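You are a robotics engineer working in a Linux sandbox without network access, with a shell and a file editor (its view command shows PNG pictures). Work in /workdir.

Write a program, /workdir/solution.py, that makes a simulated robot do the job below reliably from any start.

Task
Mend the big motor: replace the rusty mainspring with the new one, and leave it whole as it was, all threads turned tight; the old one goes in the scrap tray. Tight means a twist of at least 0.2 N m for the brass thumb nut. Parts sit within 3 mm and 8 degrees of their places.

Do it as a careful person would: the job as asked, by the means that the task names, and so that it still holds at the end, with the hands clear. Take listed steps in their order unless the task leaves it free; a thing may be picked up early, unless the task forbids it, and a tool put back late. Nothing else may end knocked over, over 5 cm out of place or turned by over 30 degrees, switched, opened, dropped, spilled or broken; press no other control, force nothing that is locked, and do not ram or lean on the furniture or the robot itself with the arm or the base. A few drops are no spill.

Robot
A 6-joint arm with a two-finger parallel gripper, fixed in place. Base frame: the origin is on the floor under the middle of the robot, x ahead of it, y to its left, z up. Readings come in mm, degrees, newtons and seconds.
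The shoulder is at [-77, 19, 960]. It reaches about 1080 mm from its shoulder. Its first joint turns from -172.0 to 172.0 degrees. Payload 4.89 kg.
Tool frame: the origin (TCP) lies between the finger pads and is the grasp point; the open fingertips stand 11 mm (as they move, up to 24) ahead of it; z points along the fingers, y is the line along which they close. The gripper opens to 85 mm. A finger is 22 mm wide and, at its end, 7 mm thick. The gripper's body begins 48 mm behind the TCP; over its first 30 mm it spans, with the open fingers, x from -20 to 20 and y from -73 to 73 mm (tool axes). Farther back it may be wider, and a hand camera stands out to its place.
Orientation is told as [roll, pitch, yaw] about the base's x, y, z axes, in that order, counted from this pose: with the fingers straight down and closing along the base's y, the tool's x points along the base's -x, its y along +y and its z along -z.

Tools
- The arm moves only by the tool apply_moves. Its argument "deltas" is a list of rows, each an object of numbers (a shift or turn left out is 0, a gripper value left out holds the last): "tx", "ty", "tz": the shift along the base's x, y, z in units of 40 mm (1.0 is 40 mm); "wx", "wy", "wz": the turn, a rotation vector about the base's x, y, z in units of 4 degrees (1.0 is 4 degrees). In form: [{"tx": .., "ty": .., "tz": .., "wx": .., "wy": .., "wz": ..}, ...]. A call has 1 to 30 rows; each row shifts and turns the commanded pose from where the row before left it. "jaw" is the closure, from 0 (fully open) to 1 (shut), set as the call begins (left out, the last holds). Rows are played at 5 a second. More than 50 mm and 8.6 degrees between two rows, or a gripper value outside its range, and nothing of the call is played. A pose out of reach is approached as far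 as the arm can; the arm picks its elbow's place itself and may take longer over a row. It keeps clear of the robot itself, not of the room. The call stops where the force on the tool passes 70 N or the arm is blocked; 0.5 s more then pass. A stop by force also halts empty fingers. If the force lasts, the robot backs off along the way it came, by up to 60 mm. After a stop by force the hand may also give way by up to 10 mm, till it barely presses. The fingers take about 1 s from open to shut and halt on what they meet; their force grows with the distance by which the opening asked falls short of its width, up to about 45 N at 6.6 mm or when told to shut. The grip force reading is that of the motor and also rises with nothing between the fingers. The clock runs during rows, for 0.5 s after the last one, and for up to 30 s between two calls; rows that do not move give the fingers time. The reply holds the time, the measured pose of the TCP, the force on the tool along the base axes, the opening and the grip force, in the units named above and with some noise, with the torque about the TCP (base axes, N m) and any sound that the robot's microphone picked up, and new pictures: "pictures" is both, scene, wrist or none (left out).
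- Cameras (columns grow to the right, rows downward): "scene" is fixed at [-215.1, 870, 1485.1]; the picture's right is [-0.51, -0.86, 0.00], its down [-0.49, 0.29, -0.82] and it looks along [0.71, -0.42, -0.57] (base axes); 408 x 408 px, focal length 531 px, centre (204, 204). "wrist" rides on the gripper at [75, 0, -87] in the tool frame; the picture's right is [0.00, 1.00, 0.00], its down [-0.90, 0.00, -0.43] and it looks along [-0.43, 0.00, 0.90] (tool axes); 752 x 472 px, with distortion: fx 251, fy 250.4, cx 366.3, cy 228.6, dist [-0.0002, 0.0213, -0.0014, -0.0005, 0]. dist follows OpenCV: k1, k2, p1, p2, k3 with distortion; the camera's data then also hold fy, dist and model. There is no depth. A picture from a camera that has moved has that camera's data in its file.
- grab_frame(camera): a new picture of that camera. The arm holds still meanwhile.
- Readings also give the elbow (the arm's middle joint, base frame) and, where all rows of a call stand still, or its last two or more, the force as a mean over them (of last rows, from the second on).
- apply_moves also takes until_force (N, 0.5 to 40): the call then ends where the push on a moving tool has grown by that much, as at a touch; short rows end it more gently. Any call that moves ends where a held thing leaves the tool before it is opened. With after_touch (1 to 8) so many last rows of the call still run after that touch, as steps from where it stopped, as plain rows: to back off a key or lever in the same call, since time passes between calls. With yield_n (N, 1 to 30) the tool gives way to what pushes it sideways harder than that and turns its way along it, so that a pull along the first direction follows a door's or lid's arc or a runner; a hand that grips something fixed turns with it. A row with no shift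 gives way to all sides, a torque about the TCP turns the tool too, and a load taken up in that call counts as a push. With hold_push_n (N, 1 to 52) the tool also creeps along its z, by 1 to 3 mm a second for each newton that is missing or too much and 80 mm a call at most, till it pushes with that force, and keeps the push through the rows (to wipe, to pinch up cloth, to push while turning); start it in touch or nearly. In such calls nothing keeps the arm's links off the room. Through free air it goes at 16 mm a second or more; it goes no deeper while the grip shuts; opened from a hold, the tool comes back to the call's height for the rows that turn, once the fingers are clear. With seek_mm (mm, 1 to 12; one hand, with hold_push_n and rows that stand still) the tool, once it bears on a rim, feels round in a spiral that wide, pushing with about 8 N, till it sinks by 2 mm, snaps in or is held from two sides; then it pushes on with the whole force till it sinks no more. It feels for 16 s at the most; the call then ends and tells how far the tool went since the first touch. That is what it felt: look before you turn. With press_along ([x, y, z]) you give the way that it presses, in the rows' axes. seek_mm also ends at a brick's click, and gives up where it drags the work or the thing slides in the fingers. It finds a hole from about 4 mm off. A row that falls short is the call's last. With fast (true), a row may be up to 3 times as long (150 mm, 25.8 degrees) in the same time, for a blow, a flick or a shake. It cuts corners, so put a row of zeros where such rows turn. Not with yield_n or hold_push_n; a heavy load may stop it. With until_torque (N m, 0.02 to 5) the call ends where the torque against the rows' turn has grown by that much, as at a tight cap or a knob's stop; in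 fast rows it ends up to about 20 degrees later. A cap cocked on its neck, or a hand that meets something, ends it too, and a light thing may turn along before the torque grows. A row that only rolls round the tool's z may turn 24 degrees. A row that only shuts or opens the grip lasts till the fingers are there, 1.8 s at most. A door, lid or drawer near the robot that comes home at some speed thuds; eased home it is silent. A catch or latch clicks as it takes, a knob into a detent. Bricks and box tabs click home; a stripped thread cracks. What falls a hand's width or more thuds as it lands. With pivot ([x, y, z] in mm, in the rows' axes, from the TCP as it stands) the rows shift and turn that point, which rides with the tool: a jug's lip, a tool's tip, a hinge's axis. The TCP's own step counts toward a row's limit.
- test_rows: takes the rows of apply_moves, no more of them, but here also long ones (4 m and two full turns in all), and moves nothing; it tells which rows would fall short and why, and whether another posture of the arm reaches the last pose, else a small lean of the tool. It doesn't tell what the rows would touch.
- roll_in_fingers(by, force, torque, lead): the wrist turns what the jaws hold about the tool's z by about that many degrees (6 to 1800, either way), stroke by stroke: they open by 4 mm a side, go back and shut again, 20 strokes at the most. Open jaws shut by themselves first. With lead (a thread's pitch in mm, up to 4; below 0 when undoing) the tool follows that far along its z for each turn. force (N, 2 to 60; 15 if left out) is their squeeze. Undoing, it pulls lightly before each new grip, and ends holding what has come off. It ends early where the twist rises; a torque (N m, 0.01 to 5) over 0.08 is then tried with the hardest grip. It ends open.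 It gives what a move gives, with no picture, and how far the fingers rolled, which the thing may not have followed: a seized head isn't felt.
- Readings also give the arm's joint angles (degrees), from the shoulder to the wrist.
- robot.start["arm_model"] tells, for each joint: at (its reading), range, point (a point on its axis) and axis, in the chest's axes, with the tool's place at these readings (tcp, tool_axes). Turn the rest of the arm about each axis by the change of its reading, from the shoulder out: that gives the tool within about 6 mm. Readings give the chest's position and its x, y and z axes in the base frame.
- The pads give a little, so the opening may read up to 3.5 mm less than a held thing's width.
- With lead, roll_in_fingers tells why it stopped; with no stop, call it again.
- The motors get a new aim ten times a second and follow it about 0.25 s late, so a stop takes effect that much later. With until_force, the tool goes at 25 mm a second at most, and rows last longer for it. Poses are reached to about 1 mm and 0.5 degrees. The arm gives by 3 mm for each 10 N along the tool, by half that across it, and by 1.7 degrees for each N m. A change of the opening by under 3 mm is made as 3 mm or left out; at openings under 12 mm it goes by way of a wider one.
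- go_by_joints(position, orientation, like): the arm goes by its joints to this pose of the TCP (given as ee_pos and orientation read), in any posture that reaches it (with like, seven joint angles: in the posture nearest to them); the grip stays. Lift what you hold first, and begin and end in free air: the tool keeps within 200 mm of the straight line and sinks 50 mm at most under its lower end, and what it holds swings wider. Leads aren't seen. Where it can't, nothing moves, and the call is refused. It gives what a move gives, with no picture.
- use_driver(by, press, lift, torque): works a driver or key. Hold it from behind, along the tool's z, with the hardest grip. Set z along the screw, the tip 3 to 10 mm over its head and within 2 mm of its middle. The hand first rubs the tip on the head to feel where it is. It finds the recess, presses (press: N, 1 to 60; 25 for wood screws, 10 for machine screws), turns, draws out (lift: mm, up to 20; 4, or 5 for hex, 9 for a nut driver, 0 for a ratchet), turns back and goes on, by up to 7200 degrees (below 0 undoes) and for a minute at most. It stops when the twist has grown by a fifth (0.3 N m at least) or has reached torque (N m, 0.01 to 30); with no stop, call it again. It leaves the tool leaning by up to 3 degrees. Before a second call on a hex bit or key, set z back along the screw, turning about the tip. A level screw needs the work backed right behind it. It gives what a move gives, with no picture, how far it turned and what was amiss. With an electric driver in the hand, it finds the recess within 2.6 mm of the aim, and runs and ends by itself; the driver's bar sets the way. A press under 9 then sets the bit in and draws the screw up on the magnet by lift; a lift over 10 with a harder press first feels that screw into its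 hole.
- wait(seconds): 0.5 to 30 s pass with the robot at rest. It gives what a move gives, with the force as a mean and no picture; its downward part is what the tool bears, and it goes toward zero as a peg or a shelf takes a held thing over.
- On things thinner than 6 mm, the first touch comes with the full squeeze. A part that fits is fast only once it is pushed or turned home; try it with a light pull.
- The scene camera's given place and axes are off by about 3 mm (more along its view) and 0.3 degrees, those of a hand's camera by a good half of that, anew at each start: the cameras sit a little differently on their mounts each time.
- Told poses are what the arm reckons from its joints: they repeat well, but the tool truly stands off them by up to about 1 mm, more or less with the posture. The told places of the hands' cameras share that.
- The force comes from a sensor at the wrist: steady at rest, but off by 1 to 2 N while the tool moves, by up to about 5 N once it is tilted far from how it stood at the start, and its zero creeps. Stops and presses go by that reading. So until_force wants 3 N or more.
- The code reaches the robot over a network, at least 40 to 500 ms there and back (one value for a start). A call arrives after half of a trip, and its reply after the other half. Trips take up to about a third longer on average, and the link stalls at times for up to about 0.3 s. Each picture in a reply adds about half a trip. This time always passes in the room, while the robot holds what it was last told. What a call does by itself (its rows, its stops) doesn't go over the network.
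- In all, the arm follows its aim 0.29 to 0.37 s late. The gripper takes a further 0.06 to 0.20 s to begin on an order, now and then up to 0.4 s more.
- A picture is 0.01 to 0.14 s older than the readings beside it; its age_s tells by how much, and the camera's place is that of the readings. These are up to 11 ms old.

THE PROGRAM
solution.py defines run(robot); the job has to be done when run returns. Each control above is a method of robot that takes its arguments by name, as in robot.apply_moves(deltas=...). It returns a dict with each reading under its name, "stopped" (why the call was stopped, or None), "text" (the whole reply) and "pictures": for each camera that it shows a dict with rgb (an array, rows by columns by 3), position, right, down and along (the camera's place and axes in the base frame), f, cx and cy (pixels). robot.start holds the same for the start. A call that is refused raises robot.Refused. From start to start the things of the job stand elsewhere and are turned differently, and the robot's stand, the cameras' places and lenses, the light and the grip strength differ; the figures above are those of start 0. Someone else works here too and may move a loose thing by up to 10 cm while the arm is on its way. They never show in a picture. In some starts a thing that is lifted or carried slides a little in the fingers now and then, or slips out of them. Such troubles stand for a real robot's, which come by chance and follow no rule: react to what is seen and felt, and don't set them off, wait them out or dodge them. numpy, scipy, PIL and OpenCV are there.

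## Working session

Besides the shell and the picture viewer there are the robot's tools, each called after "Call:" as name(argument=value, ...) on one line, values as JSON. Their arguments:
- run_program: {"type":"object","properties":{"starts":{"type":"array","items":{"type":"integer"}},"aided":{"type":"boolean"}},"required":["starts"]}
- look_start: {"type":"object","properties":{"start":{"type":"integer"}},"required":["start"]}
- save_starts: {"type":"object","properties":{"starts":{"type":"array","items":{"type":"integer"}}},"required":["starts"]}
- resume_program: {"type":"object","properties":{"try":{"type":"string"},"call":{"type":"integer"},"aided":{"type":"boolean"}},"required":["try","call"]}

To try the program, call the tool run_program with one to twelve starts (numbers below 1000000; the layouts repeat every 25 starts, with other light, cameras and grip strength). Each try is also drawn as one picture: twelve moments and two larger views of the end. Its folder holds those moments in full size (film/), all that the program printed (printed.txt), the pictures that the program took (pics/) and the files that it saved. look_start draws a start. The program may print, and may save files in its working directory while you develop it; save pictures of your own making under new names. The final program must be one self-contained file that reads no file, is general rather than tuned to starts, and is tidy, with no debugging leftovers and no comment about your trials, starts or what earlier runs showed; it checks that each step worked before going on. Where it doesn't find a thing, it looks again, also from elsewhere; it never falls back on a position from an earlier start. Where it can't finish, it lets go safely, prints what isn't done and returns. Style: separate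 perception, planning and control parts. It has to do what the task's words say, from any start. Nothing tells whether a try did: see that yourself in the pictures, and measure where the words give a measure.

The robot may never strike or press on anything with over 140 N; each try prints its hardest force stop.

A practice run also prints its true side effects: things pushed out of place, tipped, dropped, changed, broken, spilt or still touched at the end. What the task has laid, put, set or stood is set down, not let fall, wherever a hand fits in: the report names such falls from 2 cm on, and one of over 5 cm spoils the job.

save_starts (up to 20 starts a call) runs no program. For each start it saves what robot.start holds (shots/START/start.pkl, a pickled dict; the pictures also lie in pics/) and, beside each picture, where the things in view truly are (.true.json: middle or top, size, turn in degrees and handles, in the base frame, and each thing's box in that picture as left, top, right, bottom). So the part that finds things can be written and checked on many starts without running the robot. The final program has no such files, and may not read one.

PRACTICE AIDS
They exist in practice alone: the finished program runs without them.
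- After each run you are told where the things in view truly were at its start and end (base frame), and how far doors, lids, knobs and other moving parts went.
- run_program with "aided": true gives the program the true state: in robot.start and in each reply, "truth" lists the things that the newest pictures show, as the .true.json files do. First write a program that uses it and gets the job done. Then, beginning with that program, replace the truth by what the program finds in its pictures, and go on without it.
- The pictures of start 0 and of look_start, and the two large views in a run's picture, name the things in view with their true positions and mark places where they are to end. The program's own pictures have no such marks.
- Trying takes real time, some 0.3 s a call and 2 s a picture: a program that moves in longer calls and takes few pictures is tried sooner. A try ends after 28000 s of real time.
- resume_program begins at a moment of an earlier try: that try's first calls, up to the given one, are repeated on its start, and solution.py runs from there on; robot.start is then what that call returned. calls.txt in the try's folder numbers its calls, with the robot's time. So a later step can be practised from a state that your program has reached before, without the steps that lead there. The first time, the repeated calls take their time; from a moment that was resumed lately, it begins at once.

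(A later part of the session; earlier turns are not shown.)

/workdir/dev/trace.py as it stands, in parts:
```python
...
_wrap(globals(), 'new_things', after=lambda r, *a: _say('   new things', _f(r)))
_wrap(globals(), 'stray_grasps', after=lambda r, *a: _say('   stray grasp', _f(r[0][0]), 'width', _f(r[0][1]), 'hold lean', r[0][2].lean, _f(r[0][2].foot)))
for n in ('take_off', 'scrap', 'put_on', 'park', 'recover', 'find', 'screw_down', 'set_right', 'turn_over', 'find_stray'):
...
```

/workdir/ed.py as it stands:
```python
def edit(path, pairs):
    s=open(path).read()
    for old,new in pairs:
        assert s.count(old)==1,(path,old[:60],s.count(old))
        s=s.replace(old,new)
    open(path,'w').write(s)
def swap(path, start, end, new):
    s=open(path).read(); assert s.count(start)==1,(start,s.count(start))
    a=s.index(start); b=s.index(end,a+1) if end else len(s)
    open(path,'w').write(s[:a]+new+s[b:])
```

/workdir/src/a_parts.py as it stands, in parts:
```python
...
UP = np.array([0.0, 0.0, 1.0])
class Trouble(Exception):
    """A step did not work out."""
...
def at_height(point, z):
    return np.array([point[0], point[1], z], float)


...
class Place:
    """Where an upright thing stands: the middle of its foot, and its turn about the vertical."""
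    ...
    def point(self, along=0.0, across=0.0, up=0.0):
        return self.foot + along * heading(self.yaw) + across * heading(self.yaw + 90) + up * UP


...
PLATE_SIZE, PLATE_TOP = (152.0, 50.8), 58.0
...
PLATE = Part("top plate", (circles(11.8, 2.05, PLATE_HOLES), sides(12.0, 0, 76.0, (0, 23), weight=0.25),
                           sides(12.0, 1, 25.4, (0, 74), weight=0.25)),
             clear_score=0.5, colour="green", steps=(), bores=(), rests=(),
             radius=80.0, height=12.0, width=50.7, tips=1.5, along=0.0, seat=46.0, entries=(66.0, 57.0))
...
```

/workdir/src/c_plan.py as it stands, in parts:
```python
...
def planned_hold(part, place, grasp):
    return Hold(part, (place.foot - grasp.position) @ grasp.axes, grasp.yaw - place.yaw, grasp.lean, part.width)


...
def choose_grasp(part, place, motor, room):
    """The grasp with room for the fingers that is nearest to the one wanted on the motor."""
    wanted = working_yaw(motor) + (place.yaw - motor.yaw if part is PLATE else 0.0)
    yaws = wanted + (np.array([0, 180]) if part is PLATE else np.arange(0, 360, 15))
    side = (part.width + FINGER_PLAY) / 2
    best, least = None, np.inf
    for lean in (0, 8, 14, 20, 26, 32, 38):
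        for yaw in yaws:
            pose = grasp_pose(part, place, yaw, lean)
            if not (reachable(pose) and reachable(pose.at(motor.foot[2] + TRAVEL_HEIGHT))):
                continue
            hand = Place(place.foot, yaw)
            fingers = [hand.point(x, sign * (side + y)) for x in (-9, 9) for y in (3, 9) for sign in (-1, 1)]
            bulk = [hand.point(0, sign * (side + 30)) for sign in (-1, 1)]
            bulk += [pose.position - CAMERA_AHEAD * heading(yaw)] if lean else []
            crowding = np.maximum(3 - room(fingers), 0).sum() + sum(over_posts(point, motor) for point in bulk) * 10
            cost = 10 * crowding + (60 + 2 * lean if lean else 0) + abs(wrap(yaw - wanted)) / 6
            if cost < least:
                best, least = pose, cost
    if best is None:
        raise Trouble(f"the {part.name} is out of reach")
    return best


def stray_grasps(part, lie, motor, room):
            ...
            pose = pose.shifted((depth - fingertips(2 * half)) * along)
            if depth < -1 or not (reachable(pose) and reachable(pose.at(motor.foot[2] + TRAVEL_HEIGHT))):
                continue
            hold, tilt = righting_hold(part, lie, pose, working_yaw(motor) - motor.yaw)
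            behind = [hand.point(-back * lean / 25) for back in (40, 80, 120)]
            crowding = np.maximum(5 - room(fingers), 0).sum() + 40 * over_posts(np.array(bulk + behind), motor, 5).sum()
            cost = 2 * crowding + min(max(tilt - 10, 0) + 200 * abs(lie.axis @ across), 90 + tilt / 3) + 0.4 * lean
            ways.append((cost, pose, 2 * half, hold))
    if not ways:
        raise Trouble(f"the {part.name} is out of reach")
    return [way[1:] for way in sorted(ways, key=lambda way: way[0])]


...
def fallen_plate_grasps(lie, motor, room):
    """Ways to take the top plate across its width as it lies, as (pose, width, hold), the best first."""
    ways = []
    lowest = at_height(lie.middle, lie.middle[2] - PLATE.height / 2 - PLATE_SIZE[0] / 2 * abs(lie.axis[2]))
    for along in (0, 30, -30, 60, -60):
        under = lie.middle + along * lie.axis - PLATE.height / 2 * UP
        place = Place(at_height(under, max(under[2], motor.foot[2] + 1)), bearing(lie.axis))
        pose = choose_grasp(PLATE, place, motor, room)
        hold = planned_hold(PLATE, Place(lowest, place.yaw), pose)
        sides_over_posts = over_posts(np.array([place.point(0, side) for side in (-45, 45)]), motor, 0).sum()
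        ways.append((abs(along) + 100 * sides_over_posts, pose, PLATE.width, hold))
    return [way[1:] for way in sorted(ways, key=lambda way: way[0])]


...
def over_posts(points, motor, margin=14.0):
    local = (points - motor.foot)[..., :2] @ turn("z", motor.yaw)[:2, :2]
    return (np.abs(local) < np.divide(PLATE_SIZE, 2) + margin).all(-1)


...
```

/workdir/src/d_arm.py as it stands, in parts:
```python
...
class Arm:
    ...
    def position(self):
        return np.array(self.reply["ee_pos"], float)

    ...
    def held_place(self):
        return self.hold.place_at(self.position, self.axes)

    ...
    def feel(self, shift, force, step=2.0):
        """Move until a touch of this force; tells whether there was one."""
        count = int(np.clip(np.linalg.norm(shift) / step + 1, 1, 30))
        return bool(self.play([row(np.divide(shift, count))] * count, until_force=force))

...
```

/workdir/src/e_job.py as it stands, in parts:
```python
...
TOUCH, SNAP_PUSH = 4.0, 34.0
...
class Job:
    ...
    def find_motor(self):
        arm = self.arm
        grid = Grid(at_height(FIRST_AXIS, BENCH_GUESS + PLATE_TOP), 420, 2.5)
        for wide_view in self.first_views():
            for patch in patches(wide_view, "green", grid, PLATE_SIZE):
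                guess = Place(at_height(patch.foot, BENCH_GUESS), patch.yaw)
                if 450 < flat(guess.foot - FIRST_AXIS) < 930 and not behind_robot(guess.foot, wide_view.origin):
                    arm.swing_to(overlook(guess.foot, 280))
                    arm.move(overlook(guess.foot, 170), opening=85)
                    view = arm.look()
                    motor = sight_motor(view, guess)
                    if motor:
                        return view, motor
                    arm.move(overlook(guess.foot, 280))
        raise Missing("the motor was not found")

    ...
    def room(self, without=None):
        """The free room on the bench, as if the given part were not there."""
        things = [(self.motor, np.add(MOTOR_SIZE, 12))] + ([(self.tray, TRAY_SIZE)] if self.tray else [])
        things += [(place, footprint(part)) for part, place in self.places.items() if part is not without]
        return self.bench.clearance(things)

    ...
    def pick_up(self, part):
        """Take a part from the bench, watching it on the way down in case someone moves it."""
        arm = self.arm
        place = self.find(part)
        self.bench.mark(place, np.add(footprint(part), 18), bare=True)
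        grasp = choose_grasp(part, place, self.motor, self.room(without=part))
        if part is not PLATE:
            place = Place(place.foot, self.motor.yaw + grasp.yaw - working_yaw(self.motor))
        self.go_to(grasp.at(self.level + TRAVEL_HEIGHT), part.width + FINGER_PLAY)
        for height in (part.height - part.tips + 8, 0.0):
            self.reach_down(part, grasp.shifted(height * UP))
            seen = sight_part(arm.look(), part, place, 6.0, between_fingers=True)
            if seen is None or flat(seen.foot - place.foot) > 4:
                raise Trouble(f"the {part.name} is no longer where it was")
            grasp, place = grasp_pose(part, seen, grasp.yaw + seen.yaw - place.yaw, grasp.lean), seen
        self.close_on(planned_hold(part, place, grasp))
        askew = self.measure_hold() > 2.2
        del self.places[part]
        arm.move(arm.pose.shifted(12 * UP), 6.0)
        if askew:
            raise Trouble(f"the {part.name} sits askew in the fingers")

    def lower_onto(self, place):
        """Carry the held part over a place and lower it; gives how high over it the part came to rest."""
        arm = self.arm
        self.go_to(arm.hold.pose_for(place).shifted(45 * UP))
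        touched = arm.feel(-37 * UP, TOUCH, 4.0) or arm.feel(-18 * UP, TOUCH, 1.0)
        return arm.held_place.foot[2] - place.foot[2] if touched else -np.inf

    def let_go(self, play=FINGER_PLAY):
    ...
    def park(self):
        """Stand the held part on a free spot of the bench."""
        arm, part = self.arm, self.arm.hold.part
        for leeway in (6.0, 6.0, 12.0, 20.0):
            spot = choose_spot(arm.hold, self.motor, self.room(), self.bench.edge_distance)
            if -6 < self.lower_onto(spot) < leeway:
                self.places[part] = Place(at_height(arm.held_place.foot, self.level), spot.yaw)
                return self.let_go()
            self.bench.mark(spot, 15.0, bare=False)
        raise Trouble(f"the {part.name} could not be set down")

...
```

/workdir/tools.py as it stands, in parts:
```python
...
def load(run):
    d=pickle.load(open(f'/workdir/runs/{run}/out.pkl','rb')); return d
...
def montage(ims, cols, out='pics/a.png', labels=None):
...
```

```bash
cd /workdir; cat > /tmp/e.py <<'EOF'
from ed import *
edit('src/e_job.py', [
("""        touched = arm.feel(-37 * UP, TOUCH, 4.0) or arm.feel(-18 * UP, TOUCH, 1.0)
        return arm.held_place.foot[2] - place.foot[2] if touched else -np.inf
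""", """        touched = (arm.feel(-37 * UP, TOUCH, 4.0) or arm.feel(-18 * UP, TOUCH, 1.0)
                   or arm.feel(min(place.foot[2] + 10 - arm.position[2], -2.0) * UP, TOUCH))
        return arm.held_place.foot[2] - place.foot[2] if touched else np.inf
"""),
("""            if -6 < self.lower_onto(spot) < leeway:""", """            if self.lower_onto(spot) < leeway:"""),
("""        grasp = choose_grasp(part, place, self.motor, self.room(without=part))
""", """        grasp = choose_grasp(part, place, self.motor, self.room(without=part))
        if grasp is None:
            raise Trouble(f"the {part.name} is out of reach")
"""),
("""        arm = self.arm
        grasp, width, hold = ways[""", """        arm = self.arm
        if not ways:
            raise Trouble(f"the {part.name} is out of reach")
        grasp, width, hold = ways["""),
])
edit('src/c_plan.py', [
('''"""The grasp with room for the fingers that is nearest to the one wanted on the motor."""''',
 '''"""The grasp with room for the fingers that is nearest to the one wanted on the motor, if any is in reach."""'''),
("""    if best is None:
        raise Trouble(f"the {part.name} is out of reach")
    return best
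""", """    return best
"""),
("""    if not ways:
        raise Trouble(f"the {part.name} is out of reach")
    return [way""", """    return [way"""),
("""    lowest = at_height(lie.middle, lie.middle[2] - PLATE.height / 2 - PLATE_SIZE[0] / 2 * abs(lie.axis[2]))
""", """    bottom = lie.middle[2] - PLATE.height / 2 - PLATE_SIZE[0] / 2 * abs(lie.axis[2])
    lowest = at_height(lie.middle, max(bottom, motor.foot[2]))
"""),
("""        hold = planned_hold(PLATE, Place(lowest, place.yaw), pose)
        sides_over_posts = over_posts(np.array([place.point(0, side) for side in (-45, 45)]), motor, 0).sum()
        ways.append((abs(along) + 100 * sides_over_posts, pose, PLATE.width, hold))
""", """        if pose:
            hold = planned_hold(PLATE, Place(lowest, place.yaw), pose)
            sides_over_posts = over_posts(np.array([place.point(0, side) for side in (-45, 45)]), motor, 0).sum()
            ways.append((abs(along) + 100 * sides_over_posts, pose, PLATE.width, hold))
"""),
])
EOF
PYTHONPATH=. python3 /tmp/e.py; sed -i "s/_say('   stray grasp', _f(r\[0\]\[0\])/r and _say('   stray grasp', _f(r[0][0])/" dev/trace.py; ./build.sh trace plate; awk 'length>120' src/*.py; grep -n "lower_onto" src/*.py
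```

```text
src/e_job.py:241:    def lower_onto(self, place):
src/e_job.py:259:            if self.lower_onto(spot) < leeway:
src/e_job.py:429:        if not -2.5 < self.lower_onto(spot) < 10:
```

Call:
run_program(starts=[44,1,5,15,20,8], aided=true)

```text
start 44: the program ran to its end; ended at 1406 s after 376 calls; force stops 0; side effects: none; picture: runs/025_start44/film.png
truly, at the start (base frame, mm): new mainspring middle [610.0, 413.0, 769.0], turned -110.0 degrees; brass train wheel middle [550.0, 575.0, 795.0], turned -45.0 degrees; green top plate middle [541.0, 584.0, 812.0], turned -45.0 degrees; brass thumb nut middle [496.0, 628.0, 824.0], turned -45.0 degrees; brass thumb nut middle [586.0, 539.0, 824.0], turned -45.0 degrees; black winding knob middle [524.0, 601.0, 832.0], turned -45.0 degrees; rusty mainspring middle [524.0, 601.0, 785.0], turned -45.0 degrees; scrap tray top [749.0, 368.0, 764.0], turned -45.0 degrees; big clockwork motor middle [541.0, 584.0, 798.0], turned -45.0 degrees
truly, at the end (base frame, mm): new mainspring middle [610.0, 413.0, 769.0], turned -110.0 degrees; ratchet wheel middle [523.0, 600.0, 804.0], turned -44.0 degrees; brass train wheel middle [549.0, 574.0, 795.0], turned -44.0 degrees; green top plate middle [420.0, 593.0, 772.0], turned -42.0 degrees; brass thumb nut middle [415.0, 657.0, 766.0], turned 73.0 degrees; brass thumb nut middle [647.0, 479.0, 766.0], turned 53.0 degrees; black winding knob middle [605.0, 676.0, 769.0], turned -58.0 degrees; rusty mainspring middle [523.0, 600.0, 785.0], turned -44.0 degrees; scrap tray top [749.0, 368.0, 764.0], turned -45.0 degrees; big clockwork motor middle [540.0, 583.0, 798.0], turned -44.0 degrees; tachometer spindle middle [720.0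, 724.0, 770.0], turned to -0.0 degrees (shut 0.0, open 360.0); hand tachometer middle [763.0, 657.0, 772.0], turned 123.0 degrees; broken mainspring middle [784.0, 533.0, 764.0], turned -45.0 degrees; scrap tray middle [749.0, 368.0, 772.0], turned -45.0 degrees; cork work board middle [569.0, 874.0, 764.0], turned -44.0 degrees; black lead plug middle [788.0, 803.0, 767.0], turned -45.0 degrees
truly, parts that move: tachometer pointer turns from 0 (shut) to 270 (open) degrees: 0 at the start, 0 to 0 on the way, 0 at the end; tachometer spindle turns from 0 (shut) to 360 (open) degrees: -0 at the start, -0 to -0 on the way, -0 at the end; zero button slides from 0 (shut) to 3 (open) mm: -0 at the start, -0 to -0 on the way, -0 at the end; smooth black clockwork motor winding square turns from 0 (shut) to -360 (open) degrees: 0 at the start, 0 to 0 on the way, 0 at the end; kitchen scale tare button slides from 0 (shut) to 2 (open) mm: -0 at the start, -0 to -0 on the way, -0 at the end; smooth black motor brake lever turns from 0 (shut) to -22 (open) degrees: 0 at the start, 0 to 0 on the way, 0 at the end; smooth black motor reversing lever turns from 0 (shut) to -20 (open) degrees: 0 at the start, 0 to 0 on the way, 0 at the end; electric motor reversing lever turns from 0 (shut) to 28 (open) degrees: 0 at the start, 0 to 0 on the way, 0 at the end
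the top plate is no longer where it was; trying again
the fingers did not close on the top plate; trying again
the fingers met something on the way to the top plate; trying again
the fingers met something on the way to the top plate; trying again
the fingers met something on the way to the top plate; trying again
the fingers met something on the way to the top plate; trying again
the fingers did not close on the top plate; trying again
the fingers met something on the way to the top plate; trying again
Stopped: the fingers met something on the way to the top plate. Not done: find; toss; find; toss; find; toss; find.

start 1: the program ran to its end; ended at 994 s after 271 calls; force stops 0; side effects: none; picture: runs/025_start1/film.png
truly, at the start (base frame, mm): new mainspring middle [662.0, 601.0, 769.0], turned -107.0 degrees; brass train wheel middle [550.0, 716.0, 795.0], turned -45.0 degrees; green top plate middle [541.0, 725.0, 812.0], turned -45.0 degrees; brass thumb nut middle [496.0, 770.0, 824.0], turned -45.0 degrees; brass thumb nut middle [586.0, 680.0, 824.0], turned -45.0 degrees; black winding knob middle [524.0, 742.0, 832.0], turned -45.0 degrees; rusty mainspring middle [524.0, 742.0, 785.0], turned -45.0 degrees; scrap tray top [750.0, 509.0, 764.0], turned -45.0 degrees
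truly, at the end (base frame, mm): new mainspring middle [662.0, 601.0, 769.0], turned -107.0 degrees; ratchet wheel middle [524.0, 742.0, 804.0], turned -45.0 degrees; brass train wheel middle [550.0, 716.0, 795.0], turned -45.0 degrees; green top plate middle [689.0, 717.0, 766.0], turned -50.0 degrees; brass thumb nut middle [364.0, 831.0, 766.0], turned -84.0 degrees; brass thumb nut middle [584.0, 583.0, 766.0], turned 75.0 degrees; black winding knob middle [400.0, 782.0, 769.0], turned -45.0 degrees; rusty mainspring middle [524.0, 742.0, 785.0], turned -45.0 degrees; scrap tray top [750.0, 509.0, 764.0], turned -45.0 degrees; big clockwork motor middle [541.0, 725.0, 798.0], turned -45.0 degrees; zero button middle [775.0, 782.0, 783.0], slid to -0.0 (shut 0.0, open 3.0); tachometer spindle middle [721.0, 865.0, 770.0], turned to -0.0 degrees (shut 0.0, open 360.0); hand tachometer middle [764.0, 798.0, 772.0], turned 123.0 degrees; broken mainspring middle [785.0, 674.0, 764.0], turned -45.0 degrees; scrap tray middle [750.0, 509.0, 772.0], turned -45.0 degrees; cork work board middle [569.0, 1015.0, 764.0], turned -44.0 degrees
truly, parts that move: zero button slides from 0 (shut) to 3 (open) mm: -0 at the start, -0 to -0 on the way, -0 at the end; tachometer spindle turns from 0 (shut) to 360 (open) degrees: -0 at the start, -0 to -0 on the way, -0 at the end; tachometer pointer turns from 0 (shut) to 270 (open) degrees: 0 at the start, 0 to 0 on the way, 0 at the end; kitchen scale tare button slides from 0 (shut) to 2 (open) mm: -0 at the start, -0 to -0 on the way, -0 at the end; smooth black clockwork motor winding square turns from 0 (shut) to -360 (open) degrees: 0 at the start, 0 to 0 on the way, 0 at the end; smooth black clockwork motor drive shaft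 turns from 0 (shut) to 360 (open) degrees: 0 at the start, 0 to 0 on the way, 0 at the end
the top plate is out of reach; trying again
the top plate is out of reach; trying again
the top plate is out of reach; trying again
the top plate is out of reach; trying again
the top plate is out of reach; trying again
the top plate is out of reach; trying again
the top plate is out of reach; trying again
Stopped: the top plate is out of reach. Not done: find; toss; find; toss; find; toss; find; toss; find.

start 5: the program ran to its end; ended at 1249 s after 333 calls; force stops 0; side effects: none; picture: runs/025_start5/film.png
truly, at the start (base frame, mm): new mainspring middle [513.0, 488.0, 769.0], turned -87.0 degrees; ratchet wheel middle [453.0, 671.0, 804.0], turned -45.0 degrees; brass train wheel middle [479.0, 645.0, 795.0], turned -45.0 degrees; green top plate middle [470.0, 654.0, 812.0], turned -45.0 degrees; brass thumb nut middle [425.0, 699.0, 824.0], turned -45.0 degrees; brass thumb nut middle [515.0, 609.0, 824.0], turned -45.0 degrees; black winding knob middle [453.0, 671.0, 832.0], turned -45.0 degrees; rusty mainspring middle [453.0, 671.0, 785.0], turned -45.0 degrees; scrap tray top [679.0, 438.0, 764.0], turned -45.0 degrees; big clockwork motor middle [470.0, 654.0, 798.0], turned -45.0 degrees
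truly, at the end (base frame, mm): new mainspring middle [513.0, 487.0, 769.0], turned -87.0 degrees; ratchet wheel middle [454.0, 671.0, 804.0], turned -45.0 degrees; brass train wheel middle [479.0, 645.0, 795.0], turned -45.0 degrees; green top plate middle [371.0, 631.0, 766.0], turned -42.0 degrees; brass thumb nut middle [364.0, 761.0, 766.0], turned -90.0 degrees; brass thumb nut middle [576.0, 548.0, 766.0], turned 74.0 degrees; black winding knob middle [534.0, 746.0, 769.0], turned -45.0 degrees; rusty mainspring middle [454.0, 671.0, 785.0], turned -45.0 degrees; scrap tray top [679.0, 438.0, 764.0], turned -45.0 degrees; big clockwork motor middle [470.0, 654.0, 798.0], turned -45.0 degrees; tachometer spindle middle [650.0, 794.0, 770.0], turned to -0.0 degrees (shut 0.0, open 360.0); hand tachometer middle [693.0, 728.0, 772.0], turned 123.0 degrees; broken mainspring middle [714.0, 603.0, 764.0], turned -45.0 degrees; scrap tray middle [679.0, 438.0, 772.0], turned -45.0 degrees; cork work board middle [499.0, 944.0, 764.0], turned -44.0 degrees; black lead plug middle [718.0, 874.0, 767.0], turned -45.0 degrees
truly, parts that move: zero button slides from 0 (shut) to 3 (open) mm: -0 at the start, -0 to -0 on the way, -0 at the end; tachometer spindle turns from 0 (shut) to 360 (open) degrees: -0 at the start, -0 to -0 on the way, -0 at the end; tachometer pointer turns from 0 (shut) to 270 (open) degrees: 0 at the start, 0 to 0 on the way, 0 at the end; smooth black clockwork motor winding square turns from 0 (shut) to -360 (open) degrees: 0 at the start, 0 to 0 on the way, 0 at the end; kitchen scale tare button slides from 0 (shut) to 2 (open) mm: -0 at the start, -0 to -0 on the way, -0 at the end
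the top plate slipped out of the fingers; trying again
the top plate is no longer where it was; trying again
the fingers did not close on the top plate; trying again
the fingers met something on the way to the top plate; trying again
the fingers met something on the way to the top plate; trying again
the fingers met something on the way to the top plate; trying again
the fingers met something on the way to the top plate; trying again
the fingers met something on the way to the top plate; trying again
the fingers met something on the way to the top plate; trying again
the fingers met something on the way to the top plate; trying again
Stopped: the fingers met something on the way to the top plate. Not done: toss; find; toss; find; toss; find.

start 15: the program ran to its end; ended at 1026 s after 269 calls; force stops 0; side effects: none; picture: runs/025_start15/film.png
truly, at the start (base frame, mm): new mainspring middle [580.0, 525.0, 769.0], turned 56.0 degrees; brass train wheel middle [620.0, 645.0, 795.0], turned -45.0 degrees; green top plate middle [612.0, 654.0, 812.0], turned -45.0 degrees; brass thumb nut middle [567.0, 699.0, 824.0], turned -45.0 degrees; brass thumb nut middle [657.0, 609.0, 824.0], turned -45.0 degrees; black winding knob middle [595.0, 671.0, 832.0], turned -45.0 degrees; rusty mainspring middle [595.0, 671.0, 785.0], turned -45.0 degrees; scrap tray top [820.0, 438.0, 764.0], turned -45.0 degrees; big clockwork motor middle [612.0, 654.0, 798.0], turned -45.0 degrees
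truly, at the end (base frame, mm): new mainspring middle [580.0, 525.0, 769.0], turned 56.0 degrees; ratchet wheel middle [595.0, 671.0, 804.0], turned -46.0 degrees; brass train wheel middle [620.0, 645.0, 795.0], turned -45.0 degrees; green top plate middle [507.0, 716.0, 790.0], turned -47.0 degrees; brass thumb nut middle [471.0, 783.0, 766.0], turned -104.0 degrees; brass thumb nut middle [683.0, 528.0, 766.0], turned 53.0 degrees; black winding knob middle [480.0, 723.0, 769.0], turned -45.0 degrees; rusty mainspring middle [595.0, 671.0, 785.0], turned -45.0 degrees; scrap tray top [820.0, 438.0, 764.0], turned -45.0 degrees; big clockwork motor middle [612.0, 654.0, 798.0], turned -45.0 degrees; zero button middle [845.0, 711.0, 783.0], slid to -0.0 (shut 0.0, open 3.0); tachometer spindle middle [791.0, 794.0, 770.0], turned to -0.0 degrees (shut 0.0, open 360.0); hand tachometer middle [834.0, 728.0, 772.0], turned 123.0 degrees; broken mainspring middle [855.0, 603.0, 764.0], turned -45.0 degrees; scrap tray middle [820.0, 438.0, 772.0], turned -45.0 degrees; cork work board middle [640.0, 944.0, 764.0], turned -44.0 degrees
truly, parts that move: zero button slides from 0 (shut) to 3 (open) mm: -0 at the start, -0 to -0 on the way, -0 at the end; tachometer spindle turns from 0 (shut) to 360 (open) degrees: -0 at the start, -0 to -0 on the way, -0 at the end; tachometer pointer turns from 0 (shut) to 270 (open) degrees: 0 at the start, 0 to 0 on the way, 0 at the end; kitchen scale tare button slides from 0 (shut) to 2 (open) mm: -0 at the start, -0 to -0 on the way, -0 at the end; smooth black clockwork motor winding square turns from 0 (shut) to -360 (open) degrees: 0 at the start, 0 to 0 on the way, 0 at the end; electric motor reversing lever turns from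 0 (shut) to 28 (open) degrees: 0 at the start, 0 to 0 on the way, 0 at the end
the top plate was not found; trying again
the top plate was not found; trying again
Stopped: the top plate was not found. Not done: find; toss; find; toss; find; toss; find; toss; find.

start 20: the program ran to its end; ended at 1231 s after 336 calls; force stops 0; side effects: none; picture: runs/025_start20/film.png
truly, at the start (base frame, mm): new mainspring middle [726.0, 517.0, 769.0], turned 179.0 degrees; brass train wheel middle [585.0, 610.0, 795.0], turned -45.0 degrees; green top plate middle [576.0, 619.0, 812.0], turned -45.0 degrees; brass thumb nut middle [531.0, 664.0, 824.0], turned -45.0 degrees; brass thumb nut middle [621.0, 574.0, 824.0], turned -45.0 degrees; black winding knob middle [559.0, 636.0, 832.0], turned -45.0 degrees; rusty mainspring middle [559.0, 636.0, 785.0], turned -45.0 degrees; scrap tray top [785.0, 403.0, 764.0], turned -45.0 degrees
truly, at the end (base frame, mm): new mainspring middle [726.0, 517.0, 769.0], turned 179.0 degrees; ratchet wheel middle [539.0, 609.0, 804.0], turned -52.0 degrees; brass train wheel middle [567.0, 587.0, 795.0], turned -39.0 degrees; green top plate middle [401.0, 838.0, 766.0], turned 133.0 degrees; brass thumb nut middle [437.0, 683.0, 766.0], turned 73.0 degrees; brass thumb nut middle [648.0, 491.0, 766.0], turned 53.0 degrees; black winding knob middle [464.0, 725.0, 769.0], turned -56.0 degrees; rusty mainspring middle [539.0, 610.0, 785.0], turned -52.0 degrees; scrap tray top [785.0, 403.0, 764.0], turned -45.0 degrees; big clockwork motor middle [558.0, 595.0, 798.0], turned -39.0 degrees; tachometer spindle middle [756.0, 759.0, 770.0], turned to -0.0 degrees (shut 0.0, open 360.0); hand tachometer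 middle [799.0, 692.0, 772.0], turned 123.0 degrees; broken mainspring middle [820.0, 568.0, 764.0], turned -45.0 degrees; scrap tray middle [785.0, 403.0, 772.0], turned -45.0 degrees; cork work board middle [605.0, 909.0, 764.0], turned -44.0 degrees; black lead plug middle [824.0, 838.0, 767.0], turned -45.0 degrees
truly, parts that move: zero button slides from 0 (shut) to 3 (open) mm: -0 at the start, -0 to -0 on the way, -0 at the end; tachometer spindle turns from 0 (shut) to 360 (open) degrees: -0 at the start, -0 to -0 on the way, -0 at the end; tachometer pointer turns from 0 (shut) to 270 (open) degrees: 0 at the start, 0 to 0 on the way, 0 at the end; kitchen scale tare button slides from 0 (shut) to 2 (open) mm: -0 at the start, -0 to -0 on the way, -0 at the end; smooth black clockwork motor winding square turns from 0 (shut) to -360 (open) degrees: 0 at the start, 0 to 0 on the way, 0 at the end; smooth black clockwork motor drive shaft turns from 0 (shut) to 360 (open) degrees: 0 at the start, 0 to 0 on the way, 0 at the end; electric motor reversing lever turns from 0 (shut) to 28 (open) degrees: 0 at the start, 0 to 0 on the way, 0 at the end; inner terminal nut turns from 0 (shut) to 360 (open) degrees: -0 at the start, -0 to -0 on the way, -0 at the end
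the top plate slipped out of the fingers; trying again
the top plate was not found; trying again
the top plate was not found; trying again
the fingers did not close on the top plate; trying again
Stopped: the top plate was not found. Not done: find; toss; find; toss; find; toss; find.

start 8: the program ran to its end; ended at 1830 s after 573 calls; force stops 0; side effects: none; picture: runs/025_start8/film.png
truly, at the start (base frame, mm): new mainspring middle [830.0, 528.0, 769.0], turned 133.0 degrees; green top plate middle [647.0, 619.0, 812.0], turned -45.0 degrees; brass thumb nut middle [602.0, 664.0, 824.0], turned -45.0 degrees; brass thumb nut middle [692.0, 574.0, 824.0], turned -45.0 degrees; black winding knob middle [630.0, 636.0, 832.0], turned -45.0 degrees; rusty mainspring middle [630.0, 636.0, 785.0], turned -45.0 degrees; scrap tray top [745.0, 432.0, 764.0], turned -48.0 degrees
truly, at the end (base frame, mm): new mainspring middle [830.0, 528.0, 769.0], turned 133.0 degrees; ratchet wheel middle [631.0, 637.0, 804.0], turned -55.0 degrees; brass train wheel middle [657.0, 611.0, 795.0], turned -46.0 degrees; green top plate middle [697.0, 572.0, 804.0], turned 93.0 degrees; brass thumb nut middle [552.0, 772.0, 766.0], turned 58.0 degrees; brass thumb nut middle [598.0, 527.0, 766.0], turned 54.0 degrees; black winding knob middle [501.0, 677.0, 769.0], turned -40.0 degrees; rusty mainspring middle [631.0, 637.0, 785.0], turned -51.0 degrees; scrap tray top [745.0, 432.0, 764.0], turned -48.0 degrees; big clockwork motor middle [648.0, 619.0, 798.0], turned -46.0 degrees; scrap tray middle [745.0, 432.0, 772.0], turned -48.0 degrees; zero button middle [881.0, 676.0, 783.0], slid to -0.0 (shut 0.0, open 3.0); tachometer spindle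 middle [827.0, 759.0, 770.0], turned to -0.0 degrees (shut 0.0, open 360.0); hand tachometer middle [870.0, 692.0, 772.0], turned 123.0 degrees; broken mainspring middle [891.0, 568.0, 764.0], turned -45.0 degrees; cork work board middle [675.0, 909.0, 764.0], turned -44.0 degrees
truly, parts that move: tachometer spindle turns from 0 (shut) to 360 (open) degrees: -0 at the start, -0 to -0 on the way, -0 at the end; kitchen scale tare button slides from 0 (shut) to 2 (open) mm: -0 at the start, -0 to -0 on the way, -0 at the end; zero button slides from 0 (shut) to 3 (open) mm: -0 at the start, -0 to -0 on the way, -0 at the end; tachometer pointer turns from 0 (shut) to 270 (open) degrees: 0 at the start, 0 to 0 on the way, 0 at the end; smooth black clockwork motor winding square turns from 0 (shut) to -360 (open) degrees: 0 at the start, 0 to 0 on the way, 0 at the end; electric motor reversing lever turns from 0 (shut) to 28 (open) degrees: 0 at the start, 0 to 0 on the way, 0 at the end; inner terminal nut turns from 0 (shut) to 360 (open) degrees: -0 at the start, -0 to -0 on the way, -0 at the end; smooth black motor reversing lever turns from 0 (shut) to -20 (open) degrees: 0 at the start, 0 to 0 on the way, 0 at the end
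the fingers did not close on the top plate; trying again
the fingers did not close on the top plate; trying again
the fingers met something on the way to the top plate; trying again
the top plate was not found; trying again
the top plate was not found; trying again
Stopped: the top plate was not found. Not done: find.
```

```bash
cd /workdir; for s in 44 1 5 15 20 8; do echo == $s; grep -v "^ *$" runs/025_start$s/trace.txt | awk '/CHAOS/{f=1} f' | grep -E "CHAOS|PRINT|sight_fallen|turn_|lower_onto|set_right|sight top plate score 0.[2-9]|  feel.*True" | cut -c1-190 | tail -22; done
```

```text
== 44
 289  1148s > set_right ( top plate <426.8 601.3 770.0 tilt 91 to 138> (([426.8 601.3 785.5 y-42.1 l0] 50.70 ) ([404.6 621.5 785.1 y-42.1 l0] 50.70 ) ([382.4 641.6 784.8 y-42.1 l0] 50.70 ) (
 291  1158s     feel ([-0.5, -0.4, -96.6] 8.00 5.00) True [449.3, 580.8, 795.0]  w 65.2
 291  1158s PRINT the fingers met something on the way to the top plate; trying again
 298  1183s    sight top plate score 0.43 NONE TRUE d=[-0.9, -1.0, 6.6] tilt 17 yaw -43.0
 308  1206s   sight_fallen_plate ((   ) (426.7 601.1 760.4 y136.91)) -> <426.6 601.3 770.3 tilt 91 to 138>
 308  1206s > set_right ( top plate <426.6 601.3 770.3 tilt 91 to 138> (([426.6 601.3 785.8 y-42.3 l0] 50.70 ) ([404.4 621.5 785.4 y-42.3 l0] 50.70 ) ([382.2 641.7 784.9 y-42.3 l0] 50.70 ) (
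 310  1215s     feel ([-1.1, -0.2, -95.8] 8.00 5.00) True [471.0, 561.6, 809.3]  w 65.2
 310  1215s PRINT the fingers met something on the way to the top plate; trying again
 317  1239s    sight top plate score 0.43 NONE TRUE d=[-0.9, -0.8, 6.6] tilt 17 yaw -43.0
 327  1262s   sight_fallen_plate ((   ) (426.9 600.9 760.4 y136.97)) -> <426.5 601.2 770.5 tilt 91 to 138>
 327  1262s > set_right ( top plate <426.5 601.2 770.5 tilt 91 to 138> (([426.5 601.2 786.0 y-42.3 l0] 50.70 ) ([404.3 621.4 785.5 y-42.3 l0] 50.70 ) ([382.1 641.5 785.0 y-42.3 l0] 50.70 ) (
 335  1283s PRINT the fingers did not close on the top plate; trying again
 343  1309s    sight top plate score 0.47 NONE TRUE d=[-1.6, -1.1, 5.6] tilt 14 yaw -42.0
 353  1332s   sight_fallen_plate ((   ) (421.5 594.1 760.4 y137.91)) -> <421.8 594.5 769.1 tilt 91 to 138>
 353  1332s > set_right ( top plate <421.8 594.5 769.1 tilt 91 to 138> (([421.8 594.5 784.6 y-41.6 l0] 50.70 ) ([399.4 614.4 784.2 y-41.6 l0] 50.70 ) ([444.2 574.6 785.0 y-41.6 l0] 50.70 ) (
 355  1342s     feel ([-0.5, -0.2, -99.3] 8.00 5.00) True [400.6, 615.4, 789.9]  w 64.8
 355  1342s PRINT the fingers met something on the way to the top plate; trying again
 362  1366s    sight top plate score 0.48 NONE TRUE d=[-1.5, -0.7, 5.6] tilt 14 yaw -42.0
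 372  1389s   sight_fallen_plate ((   ) (421.6 593.6 760.4 y137.91)) -> <421.8 594.5 769.0 tilt 91 to 139>
 372  1389s > set_right ( top plate <421.8 594.5 769.0 tilt 91 to 139> (([421.8 594.5 784.5 y-41.5 l0] 50.70 ) ([399.4 614.4 784.2 y-41.5 l0] 50.70 ) ([444.3 574.6 784.8 y-41.5 l0] 50.70 ) (
 374  1399s     feel ([-1.1, -0.9, -98.1] 8.00 5.00) True [443.3, 575.0, 791.2]  w 64.8
 374  1399s PRINT Stopped: the fingers met something on the way to the top plate. Not done: find; toss; find; toss; find; toss; find.
== 1
 190   803s > set_right ( top plate <692.0 722.3 758.3 tilt 95 to 128> ())
 190   803s PRINT the top plate is out of reach; trying again
 196   820s    sight top plate score 0.21 NONE TRUE d=[2.0, 2.6, -0.4] tilt 180 yaw -50.0
 206   839s   sight_fallen_plate ((   ) (687.2 714.5 760.4 y130.49)) -> <692.4 722.5 757.8 tilt 95 to 128>
 206   839s > set_right ( top plate <692.4 722.5 757.8 tilt 95 to 128> ())
 206   839s PRINT the top plate is out of reach; trying again
 212   859s    sight top plate score 0.21 NONE TRUE d=[1.9, 2.3, -0.4] tilt 180 yaw -50.0
 222   877s   sight_fallen_plate ((   ) (687.3 714.6 760.4 y130.28)) -> <692.6 722.7 757.2 tilt 95 to 128>
 222   877s > set_right ( top plate <692.6 722.7 757.2 tilt 95 to 128> ())
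 222   877s PRINT the top plate is out of reach; trying again
 228   896s    sight top plate score 0.20 NONE TRUE d=[1.8, 2.5, -0.4] tilt 180 yaw -50.0
 238   915s   sight_fallen_plate ((   ) (687.1 714.9 760.4 y130.04)) -> <692.0 722.6 758.2 tilt 95 to 128>
 238   915s > set_right ( top plate <692.0 722.6 758.2 tilt 95 to 128> ())
 238   915s PRINT the top plate is out of reach; trying again
 244   932s    sight top plate score 0.20 NONE TRUE d=[2.2, 2.2, -0.4] tilt 180 yaw -50.0
 254   951s   sight_fallen_plate ((   ) (687.0 714.4 760.4 y130.38)) -> <692.3 722.5 757.8 tilt 95 to 128>
 254   951s > set_right ( top plate <692.3 722.5 757.8 tilt 95 to 128> ())
 254   951s PRINT the top plate is out of reach; trying again
 260   971s    sight top plate score 0.21 NONE TRUE d=[1.9, 1.7, -0.4] tilt 180 yaw -50.0
 270   990s   sight_fallen_plate ((   ) (687.2 714.8 760.4 y130.38)) -> <692.1 722.3 757.9 tilt 95 to 128>
 270   990s > set_right ( top plate <692.1 722.3 757.9 tilt 95 to 128> ())
 270   990s PRINT Stopped: the top plate is out of reach. Not done: find; toss; find; toss; find; toss; find; toss; find.
== 5
 278  1096s     feel ([0.1, 0.2, -17.8] 8.00 5.00) True [371.5, 631.3, 789.1]  w 69.2
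 278  1096s PRINT the fingers met something on the way to the top plate; trying again
 283  1107s    sight top plate score 0.83 moved [-0.0, 0.2, 0.0] yaw 0.02 TRUE d=[-0.6, -0.1, -0.5] tilt 0 yaw -42.0
 286  1118s    sight top plate score 0.81 moved [-0.3, -0.0, 0.0] yaw -0.00 TRUE d=[-0.3, -0.0, -0.5] tilt 0 yaw -42.0
 287  1123s     feel ([-0.2, 0.0, -18.9] 8.00 5.00) True [371.8, 631.3, 789.5]  w 69.2
 287  1123s PRINT the fingers met something on the way to the top plate; trying again
 292  1135s    sight top plate score 0.82 moved [0.2, -0.2, 0.0] yaw 0.02 TRUE d=[-0.8, 0.1, -0.5] tilt 0 yaw -42.0
 299  1151s    sight top plate score 0.81 moved [-0.2, 0.0, 0.0] yaw -0.02 TRUE d=[-0.5, 0.1, -0.5] tilt 0 yaw -42.0
 300  1156s     feel ([-0.2, 0.8, -18.5] 8.00 5.00) True [372.5, 631.9, 789.6]  w 69.2
 300  1156s PRINT the fingers met something on the way to the top plate; trying again
 305  1168s    sight top plate score 0.82 moved [-0.1, -0.1, 0.0] yaw -0.01 TRUE d=[-0.7, 0.2, -0.5] tilt 0 yaw -42.0
 309  1180s    sight top plate score 0.82 moved [-0.4, 0.3, 0.0] yaw -0.00 TRUE d=[-0.3, -0.1, -0.5] tilt 0 yaw -42.0
 310  1185s     feel ([-0.6, 0.6, -18.4] 8.00 5.00) True [371.3, 632.0, 789.0]  w 69.2
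 310  1185s PRINT the fingers met something on the way to the top plate; trying again
 315  1196s    sight top plate score 0.83 moved [-0.2, 0.4, 0.0] yaw -0.04 TRUE d=[-0.5, -0.2, -0.5] tilt 0 yaw -42.0
 321  1210s    sight top plate score 0.83 moved [-0.1, -0.1, 0.0] yaw 0.03 TRUE d=[-0.4, -0.1, -0.5] tilt 0 yaw -42.0
 322  1216s     feel ([-0.5, -0.3, -18.7] 8.00 5.00) True [371.5, 632.4, 789.3]  w 69.2
 322  1216s PRINT the fingers met something on the way to the top plate; trying again
 327  1227s    sight top plate score 0.82 moved [0.1, -0.3, 0.0] yaw 0.06 TRUE d=[-0.6, 0.1, -0.5] tilt 0 yaw -42.0
 330  1237s    sight top plate score 0.83 moved [-0.1, 0.0, 0.0] yaw -0.03 TRUE d=[-0.5, 0.0, -0.5] tilt 0 yaw -42.0
 331  1242s     feel ([-0.1, -0.2, -19.5] 8.00 5.00) True [371.8, 631.0, 789.7]  w 69.2
 331  1242s PRINT Stopped: the fingers met something on the way to the top plate. Not done: toss; find; toss; find; toss; find.
== 15
 140   688s CHAOS drop u -113 v -32
 157   727s   sight_fallen_plate ((   ) (512.6 719.9 759.4 y136.57)) -> None
 183   797s    sight top plate score 0.20 NONE TRUE d=[8.8, -14.5, 24.6] tilt 8 yaw -47.0
 183   797s PRINT the top plate was not found; trying again
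 199   838s   sight_fallen_plate ((   ) (513.2 720.3 759.4 y136.15)) -> None
 225   906s    sight top plate score 0.20 NONE TRUE d=[8.6, -14.9, 24.6] tilt 8 yaw -47.0
 225   906s PRINT the top plate was not found; trying again
 241   948s   sight_fallen_plate ((   ) (512.6 719.9 759.4 y136.57)) -> None
 267  1017s    sight top plate score 0.20 NONE TRUE d=[8.8, -14.9, 24.6] tilt 8 yaw -47.0
 267  1017s PRINT Stopped: the top plate was not found. Not done: find; toss; find; toss; find; toss; find; toss; find.
== 20
 157   743s > set_right ( top plate <441.3 666.0 769.1 tilt 94 to 124> (([441.3 666.0 784.6 y-56.5 l0] 50.70 ) ([424.7 691.0 783.2 y-56.5 l0] 50.70 ) ([457.8 641.1 786.6 y-56.5 l0] 50.70 ) (
 167   774s PRINT the top plate slipped out of the fingers; trying again
 170   780s    sight top plate score 0.79 moved [17.2, -19.5, 0.0] yaw -10.63 TRUE d=[-0.7, -0.1, -0.8] tilt 0 yaw 49.0
 174   794s    sight top plate score 0.80 moved [0.2, -0.4, 0.0] yaw 0.06 TRUE d=[-0.9, 0.3, -0.8] tilt 0 yaw 49.0
 178   808s    sight top plate score 0.81 moved [-0.4, 0.2, 0.0] yaw -0.11 TRUE d=[-0.5, 0.1, -0.8] tilt 0 yaw 49.0
 181   815s    sight top plate score 0.80 moved [0.2, -0.3, 0.0] yaw -0.01 TRUE d=[-0.7, 0.3, -0.8] tilt 0 yaw 49.0
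 183   822s    sight top plate score 0.75 moved [0.1, 0.2, 0.0] yaw -0.15 TRUE d=[-0.3, -0.0, -1.2] tilt 0 yaw 49.0
 187   836s CHAOS drop u -63 v 18
 220   927s PRINT the top plate was not found; trying again
 253  1014s PRINT the top plate was not found; trying again
 267  1045s   sight_fallen_plate ((   ) (537.9 676.4 760.8 y146.79)) -> <520.7 670.3 812.3 tilt 127 to 138>
 267  1045s > set_right ( top plate <520.7 670.3 812.3 tilt 127 to 138> (([520.7 670.3 827.8 y-42.0 l0] 50.70 ) ([502.9 686.4 809.8 y-42.0 l0] 50.70 ) ([538.5 654.3 845.8 y-42.0 l0] 50.70 ) 
 275  1063s PRINT the fingers did not close on the top plate; trying again
 282  1086s    sight top plate score 0.37 NONE TRUE d=[0.6, 1.6, 6.2] tilt 164 yaw -34.0
 292  1107s   sight_fallen_plate ((   ) (559.5 685.5 760.8 y146.53)) -> <561.4 688.2 766.5 tilt 88 to 147>
 292  1107s > set_right ( top plate <561.4 688.2 766.5 tilt 88 to 147> (([536.3 704.6 783.2 y-33.2 l0] 50.70 ) ([511.3 721.0 784.5 y-33.2 l0] 50.70 ) ([561.4 688.2 783.2 y-33.2 l0] 50.70 ) (
 304  1145s     feel ([-0.0, -0.0, -18.0] 4.00 1.00) True [442.0, 795.9, 784.5] foot (399.4 838.1 760.8 y-44.80) w 52.1
 304  1145s   lower_onto ( (399.8 837.8 760.8 y-44.98)) -> 0.03
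 311  1162s    sight top plate score 0.32 NONE TRUE d=[1.6, -0.1, -0.8] tilt 180 yaw 133.0
 315  1172s    sight top plate score 0.20 NONE TRUE d=[-5.3, 7.5, -0.8] tilt 180 yaw 133.0
 319  1185s    sight top plate score 0.24 NONE TRUE d=[-17.9, 20.1, -0.8] tilt 180 yaw 133.0
 335  1228s PRINT Stopped: the top plate was not found. Not done: find; toss; find; toss; find; toss; find.
== 8
 386  1340s     feel ([-0.0, -0.0, -18.0] 4.00 1.00) True [432.7, 799.6, 782.8] foot (431.5 801.0 759.3 y-45.74) w 51.2
 386  1340s   lower_onto ( (431.5 800.5 760.6 y-45.98)) -> -1.24
 391  1349s    sight top plate score 0.85 moved [0.6, 0.2, 0.0] yaw 0.25 TRUE d=[-0.1, -0.2, -0.6] tilt 0 yaw 134.0
 395  1361s    sight top plate score 0.84 moved [-0.4, -0.0, 0.0] yaw 0.02 TRUE d=[0.3, -0.2, -0.6] tilt 0 yaw 134.0
 398  1375s    sight top plate score 0.84 moved [0.4, 0.3, 0.0] yaw -0.04 TRUE d=[-0.2, -0.5, -0.6] tilt 0 yaw 134.0
 404  1385s    sight top plate score 0.83 moved [-0.1, 0.0, 0.0] yaw 0.00 TRUE d=[-0.0, -0.5, -0.6] tilt 0 yaw 134.0
 406  1391s    sight top plate score 0.79 moved [0.4, -0.5, 0.0] yaw 0.04 TRUE d=[-0.3, -0.4, 0.3] tilt 0 yaw 134.0
 410  1405s CHAOS drop u -120 v 26
 417  1419s    sight top plate score 0.20 NONE TRUE d=[0.8, -0.0, 6.4] tilt 17 yaw -42.0
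 427  1436s   sight_fallen_plate ((   ) (583.4 739.0 760.6 y136.89)) -> <584.7 739.3 771.0 tilt 91 to 137>
 427  1436s > set_right ( top plate <584.7 739.3 771.0 tilt 91 to 137> (([588.6 735.6 789.1 y136.7 l20] 50.70 ) ([566.7 756.2 788.5 y136.7 l20] 50.70 ) ([609.1 716.3 789.1 y136.7 l14] 50.70 
 441  1476s     feel ([-0.0, -0.0, -18.0] 4.00 1.00) True [413.0, 776.5, 788.8] foot (416.7 772.6 763.5 y-46.03) w 52.0
 441  1476s   lower_onto ( (416.8 772.5 760.6 y-45.98)) -> 2.91
 448  1491s    sight top plate score 0.83 moved [-1.3, -3.6, 0.0] yaw -0.12 TRUE d=[0.6, -0.0, -0.6] tilt 0 yaw 134.0
 452  1503s    sight top plate score 0.84 moved [-0.1, 0.0, 0.0] yaw -0.02 TRUE d=[0.7, -0.0, -0.6] tilt 0 yaw 134.0
 459  1522s    sight top plate score 0.83 moved [-0.0, 0.4, 0.0] yaw -0.02 TRUE d=[0.7, -0.4, -0.6] tilt 0 yaw 134.0
 461  1527s    sight top plate score 0.81 moved [-0.2, 0.0, 0.0] yaw 0.00 TRUE d=[0.9, -0.4, -0.6] tilt 0 yaw 134.0
 463  1533s    sight top plate score 0.80 moved [-0.3, 0.2, 0.0] yaw -0.22 TRUE d=[1.0, -0.3, -0.6] tilt 0 yaw 134.0
 467  1548s CHAOS drop u 56 v -16
 502  1636s PRINT the top plate was not found; trying again
 536  1725s PRINT the top plate was not found; trying again
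 572  1827s PRINT Stopped: the top plate was not found. Not done: find.
```

```bash
cd /workdir; cat tools.py | head -60; ls runs/025_start44/film runs/025_start44/pics | head -30
```

```text
import pickle, glob, sys, numpy as np, cv2
src=''.join(open(f).read() for f in sorted(glob.glob('/workdir/src/[a-e]_*.py')))
exec(src)
def load(run):
    d=pickle.load(open(f'/workdir/runs/{run}/out.pkl','rb')); return d
def view(d,i):
    r0=d['log'][0][2]; p0=r0['pictures']['wrist']; r=d['log'][i][2]; p=r['pictures']['wrist']
    off=(p0['position']-np.array(r0['ee_pos']))@View(p0).told_axes
    return View({**p,'position':np.array(r['ee_pos'])+View(p).told_axes@off}, d['mount'])
def montage(ims, cols, out='pics/a.png', labels=None):
    h=max(i.shape[0] for i in ims); w=max(i.shape[1] for i in ims)
    rows=(len(ims)+cols-1)//cols; M=np.zeros((rows*h,cols*w,3),np.uint8)
    for k,i in enumerate(ims):
        i=np.clip(i,0,255).astype(np.uint8).copy()
        if i.ndim==2: i=cv2.cvtColor(i,cv2.COLOR_GRAY2RGB)
        if labels: cv2.putText(i,str(labels[k]),(3,13),0,0.45,(255,255,255),1)
        M[k//cols*h:k//cols*h+i.shape[0],k%cols*w:k%cols*w+i.shape[1]]=i
    cv2.imwrite('/workdir/'+out,M[...,::-1])
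def aligned(v, place, z, half=(110,70), cell=0.35):
    a=np.arange(-half[0],half[0],cell); b=np.arange(-half[1],half[1],cell)
    P=place.foot+z*UP+a[None,:,None]*heading(place.yaw)+b[::-1,None,None]*heading(place.yaw+90)
    px=v.project(P).astype(np.float32)
    return cv2.remap(v.rgb,px[...,0],px[...,1],cv2.INTER_CUBIC)
def calls(run, word):
    return [int(l.split()[0]) for l in open(f'/workdir/runs/{run}/trace.txt') if word in l and l[:4].strip().isdigit()]
runs/025_start44/film:
00_0s.png
01_19s.png
02_51s.png
03_78s.png
04_100s.png
05_127s.png
06_354s.png
07_536s.png
08_706s.png
09_884s.png
10_1158s.png
11_1406s.png

runs/025_start44/pics:
000_scene.json
000_scene.png
000_wrist.json
000_wrist.png
001_scene.json
001_scene.png
005_wrist.json
005_wrist.png
008_wrist.json
008_wrist.png
011_wrist.json
011_wrist.png
013_wrist.json
013_wrist.png
016_wrist.json
```

```bash
cd /workdir; cat > /tmp/m.py <<'EOF'
from tools import *
ims=[];lab=[]
for s,c in ((44,368),(1,266),(5,327),(15,237),(20,311),(8,470)):
    d=load(f'025_start{s}')
    i=next(k for k in range(c,len(d['log'])) if 'wrist' in d['log'][k][2].get('pictures',{}))
    ims.append(d['log'][i][2]['pictures']['wrist']['rgb'][:400,60:690]); lab.append(f'{s} {i}')
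montage(ims,2,labels=lab)
EOF
PYTHONPATH=. python3 /tmp/m.py
```

```text
Traceback (most recent call last):
  File "/tmp/m.py", line 1, in <module>
    from tools import *
  File "/workdir/tools.py", line 1, in <module>
    import pickle, glob, sys, numpy as np, cv2
ModuleNotFoundError: No module named 'cv2'
```

View /workdir/pics/a.png

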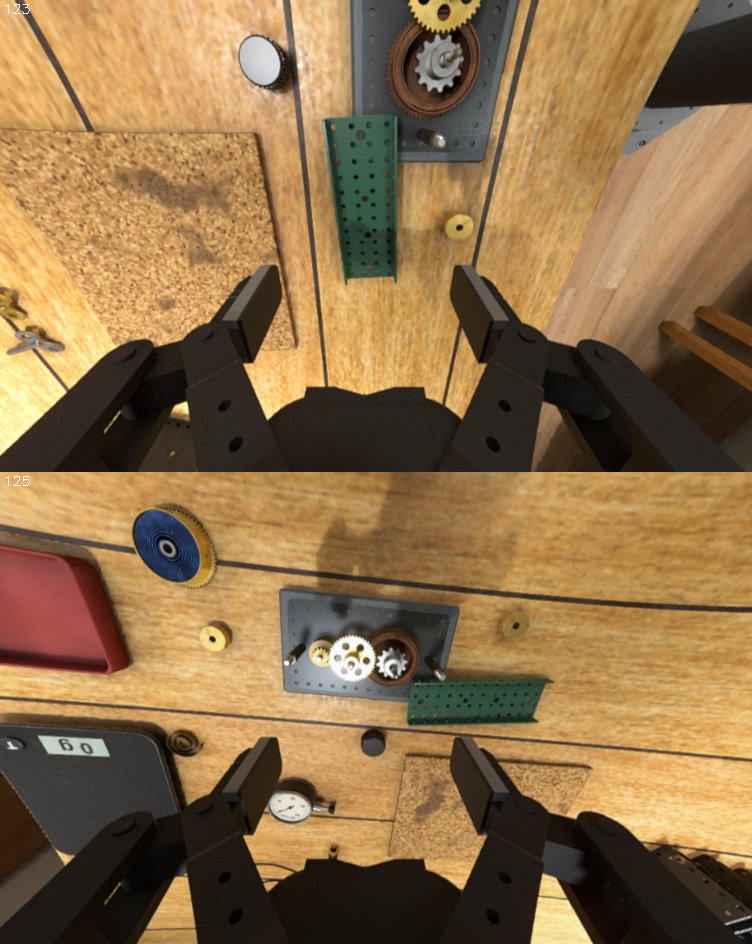

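```bash
cd /workdir; python3 - < /tmp/m.py
```

```text
(no output)
```

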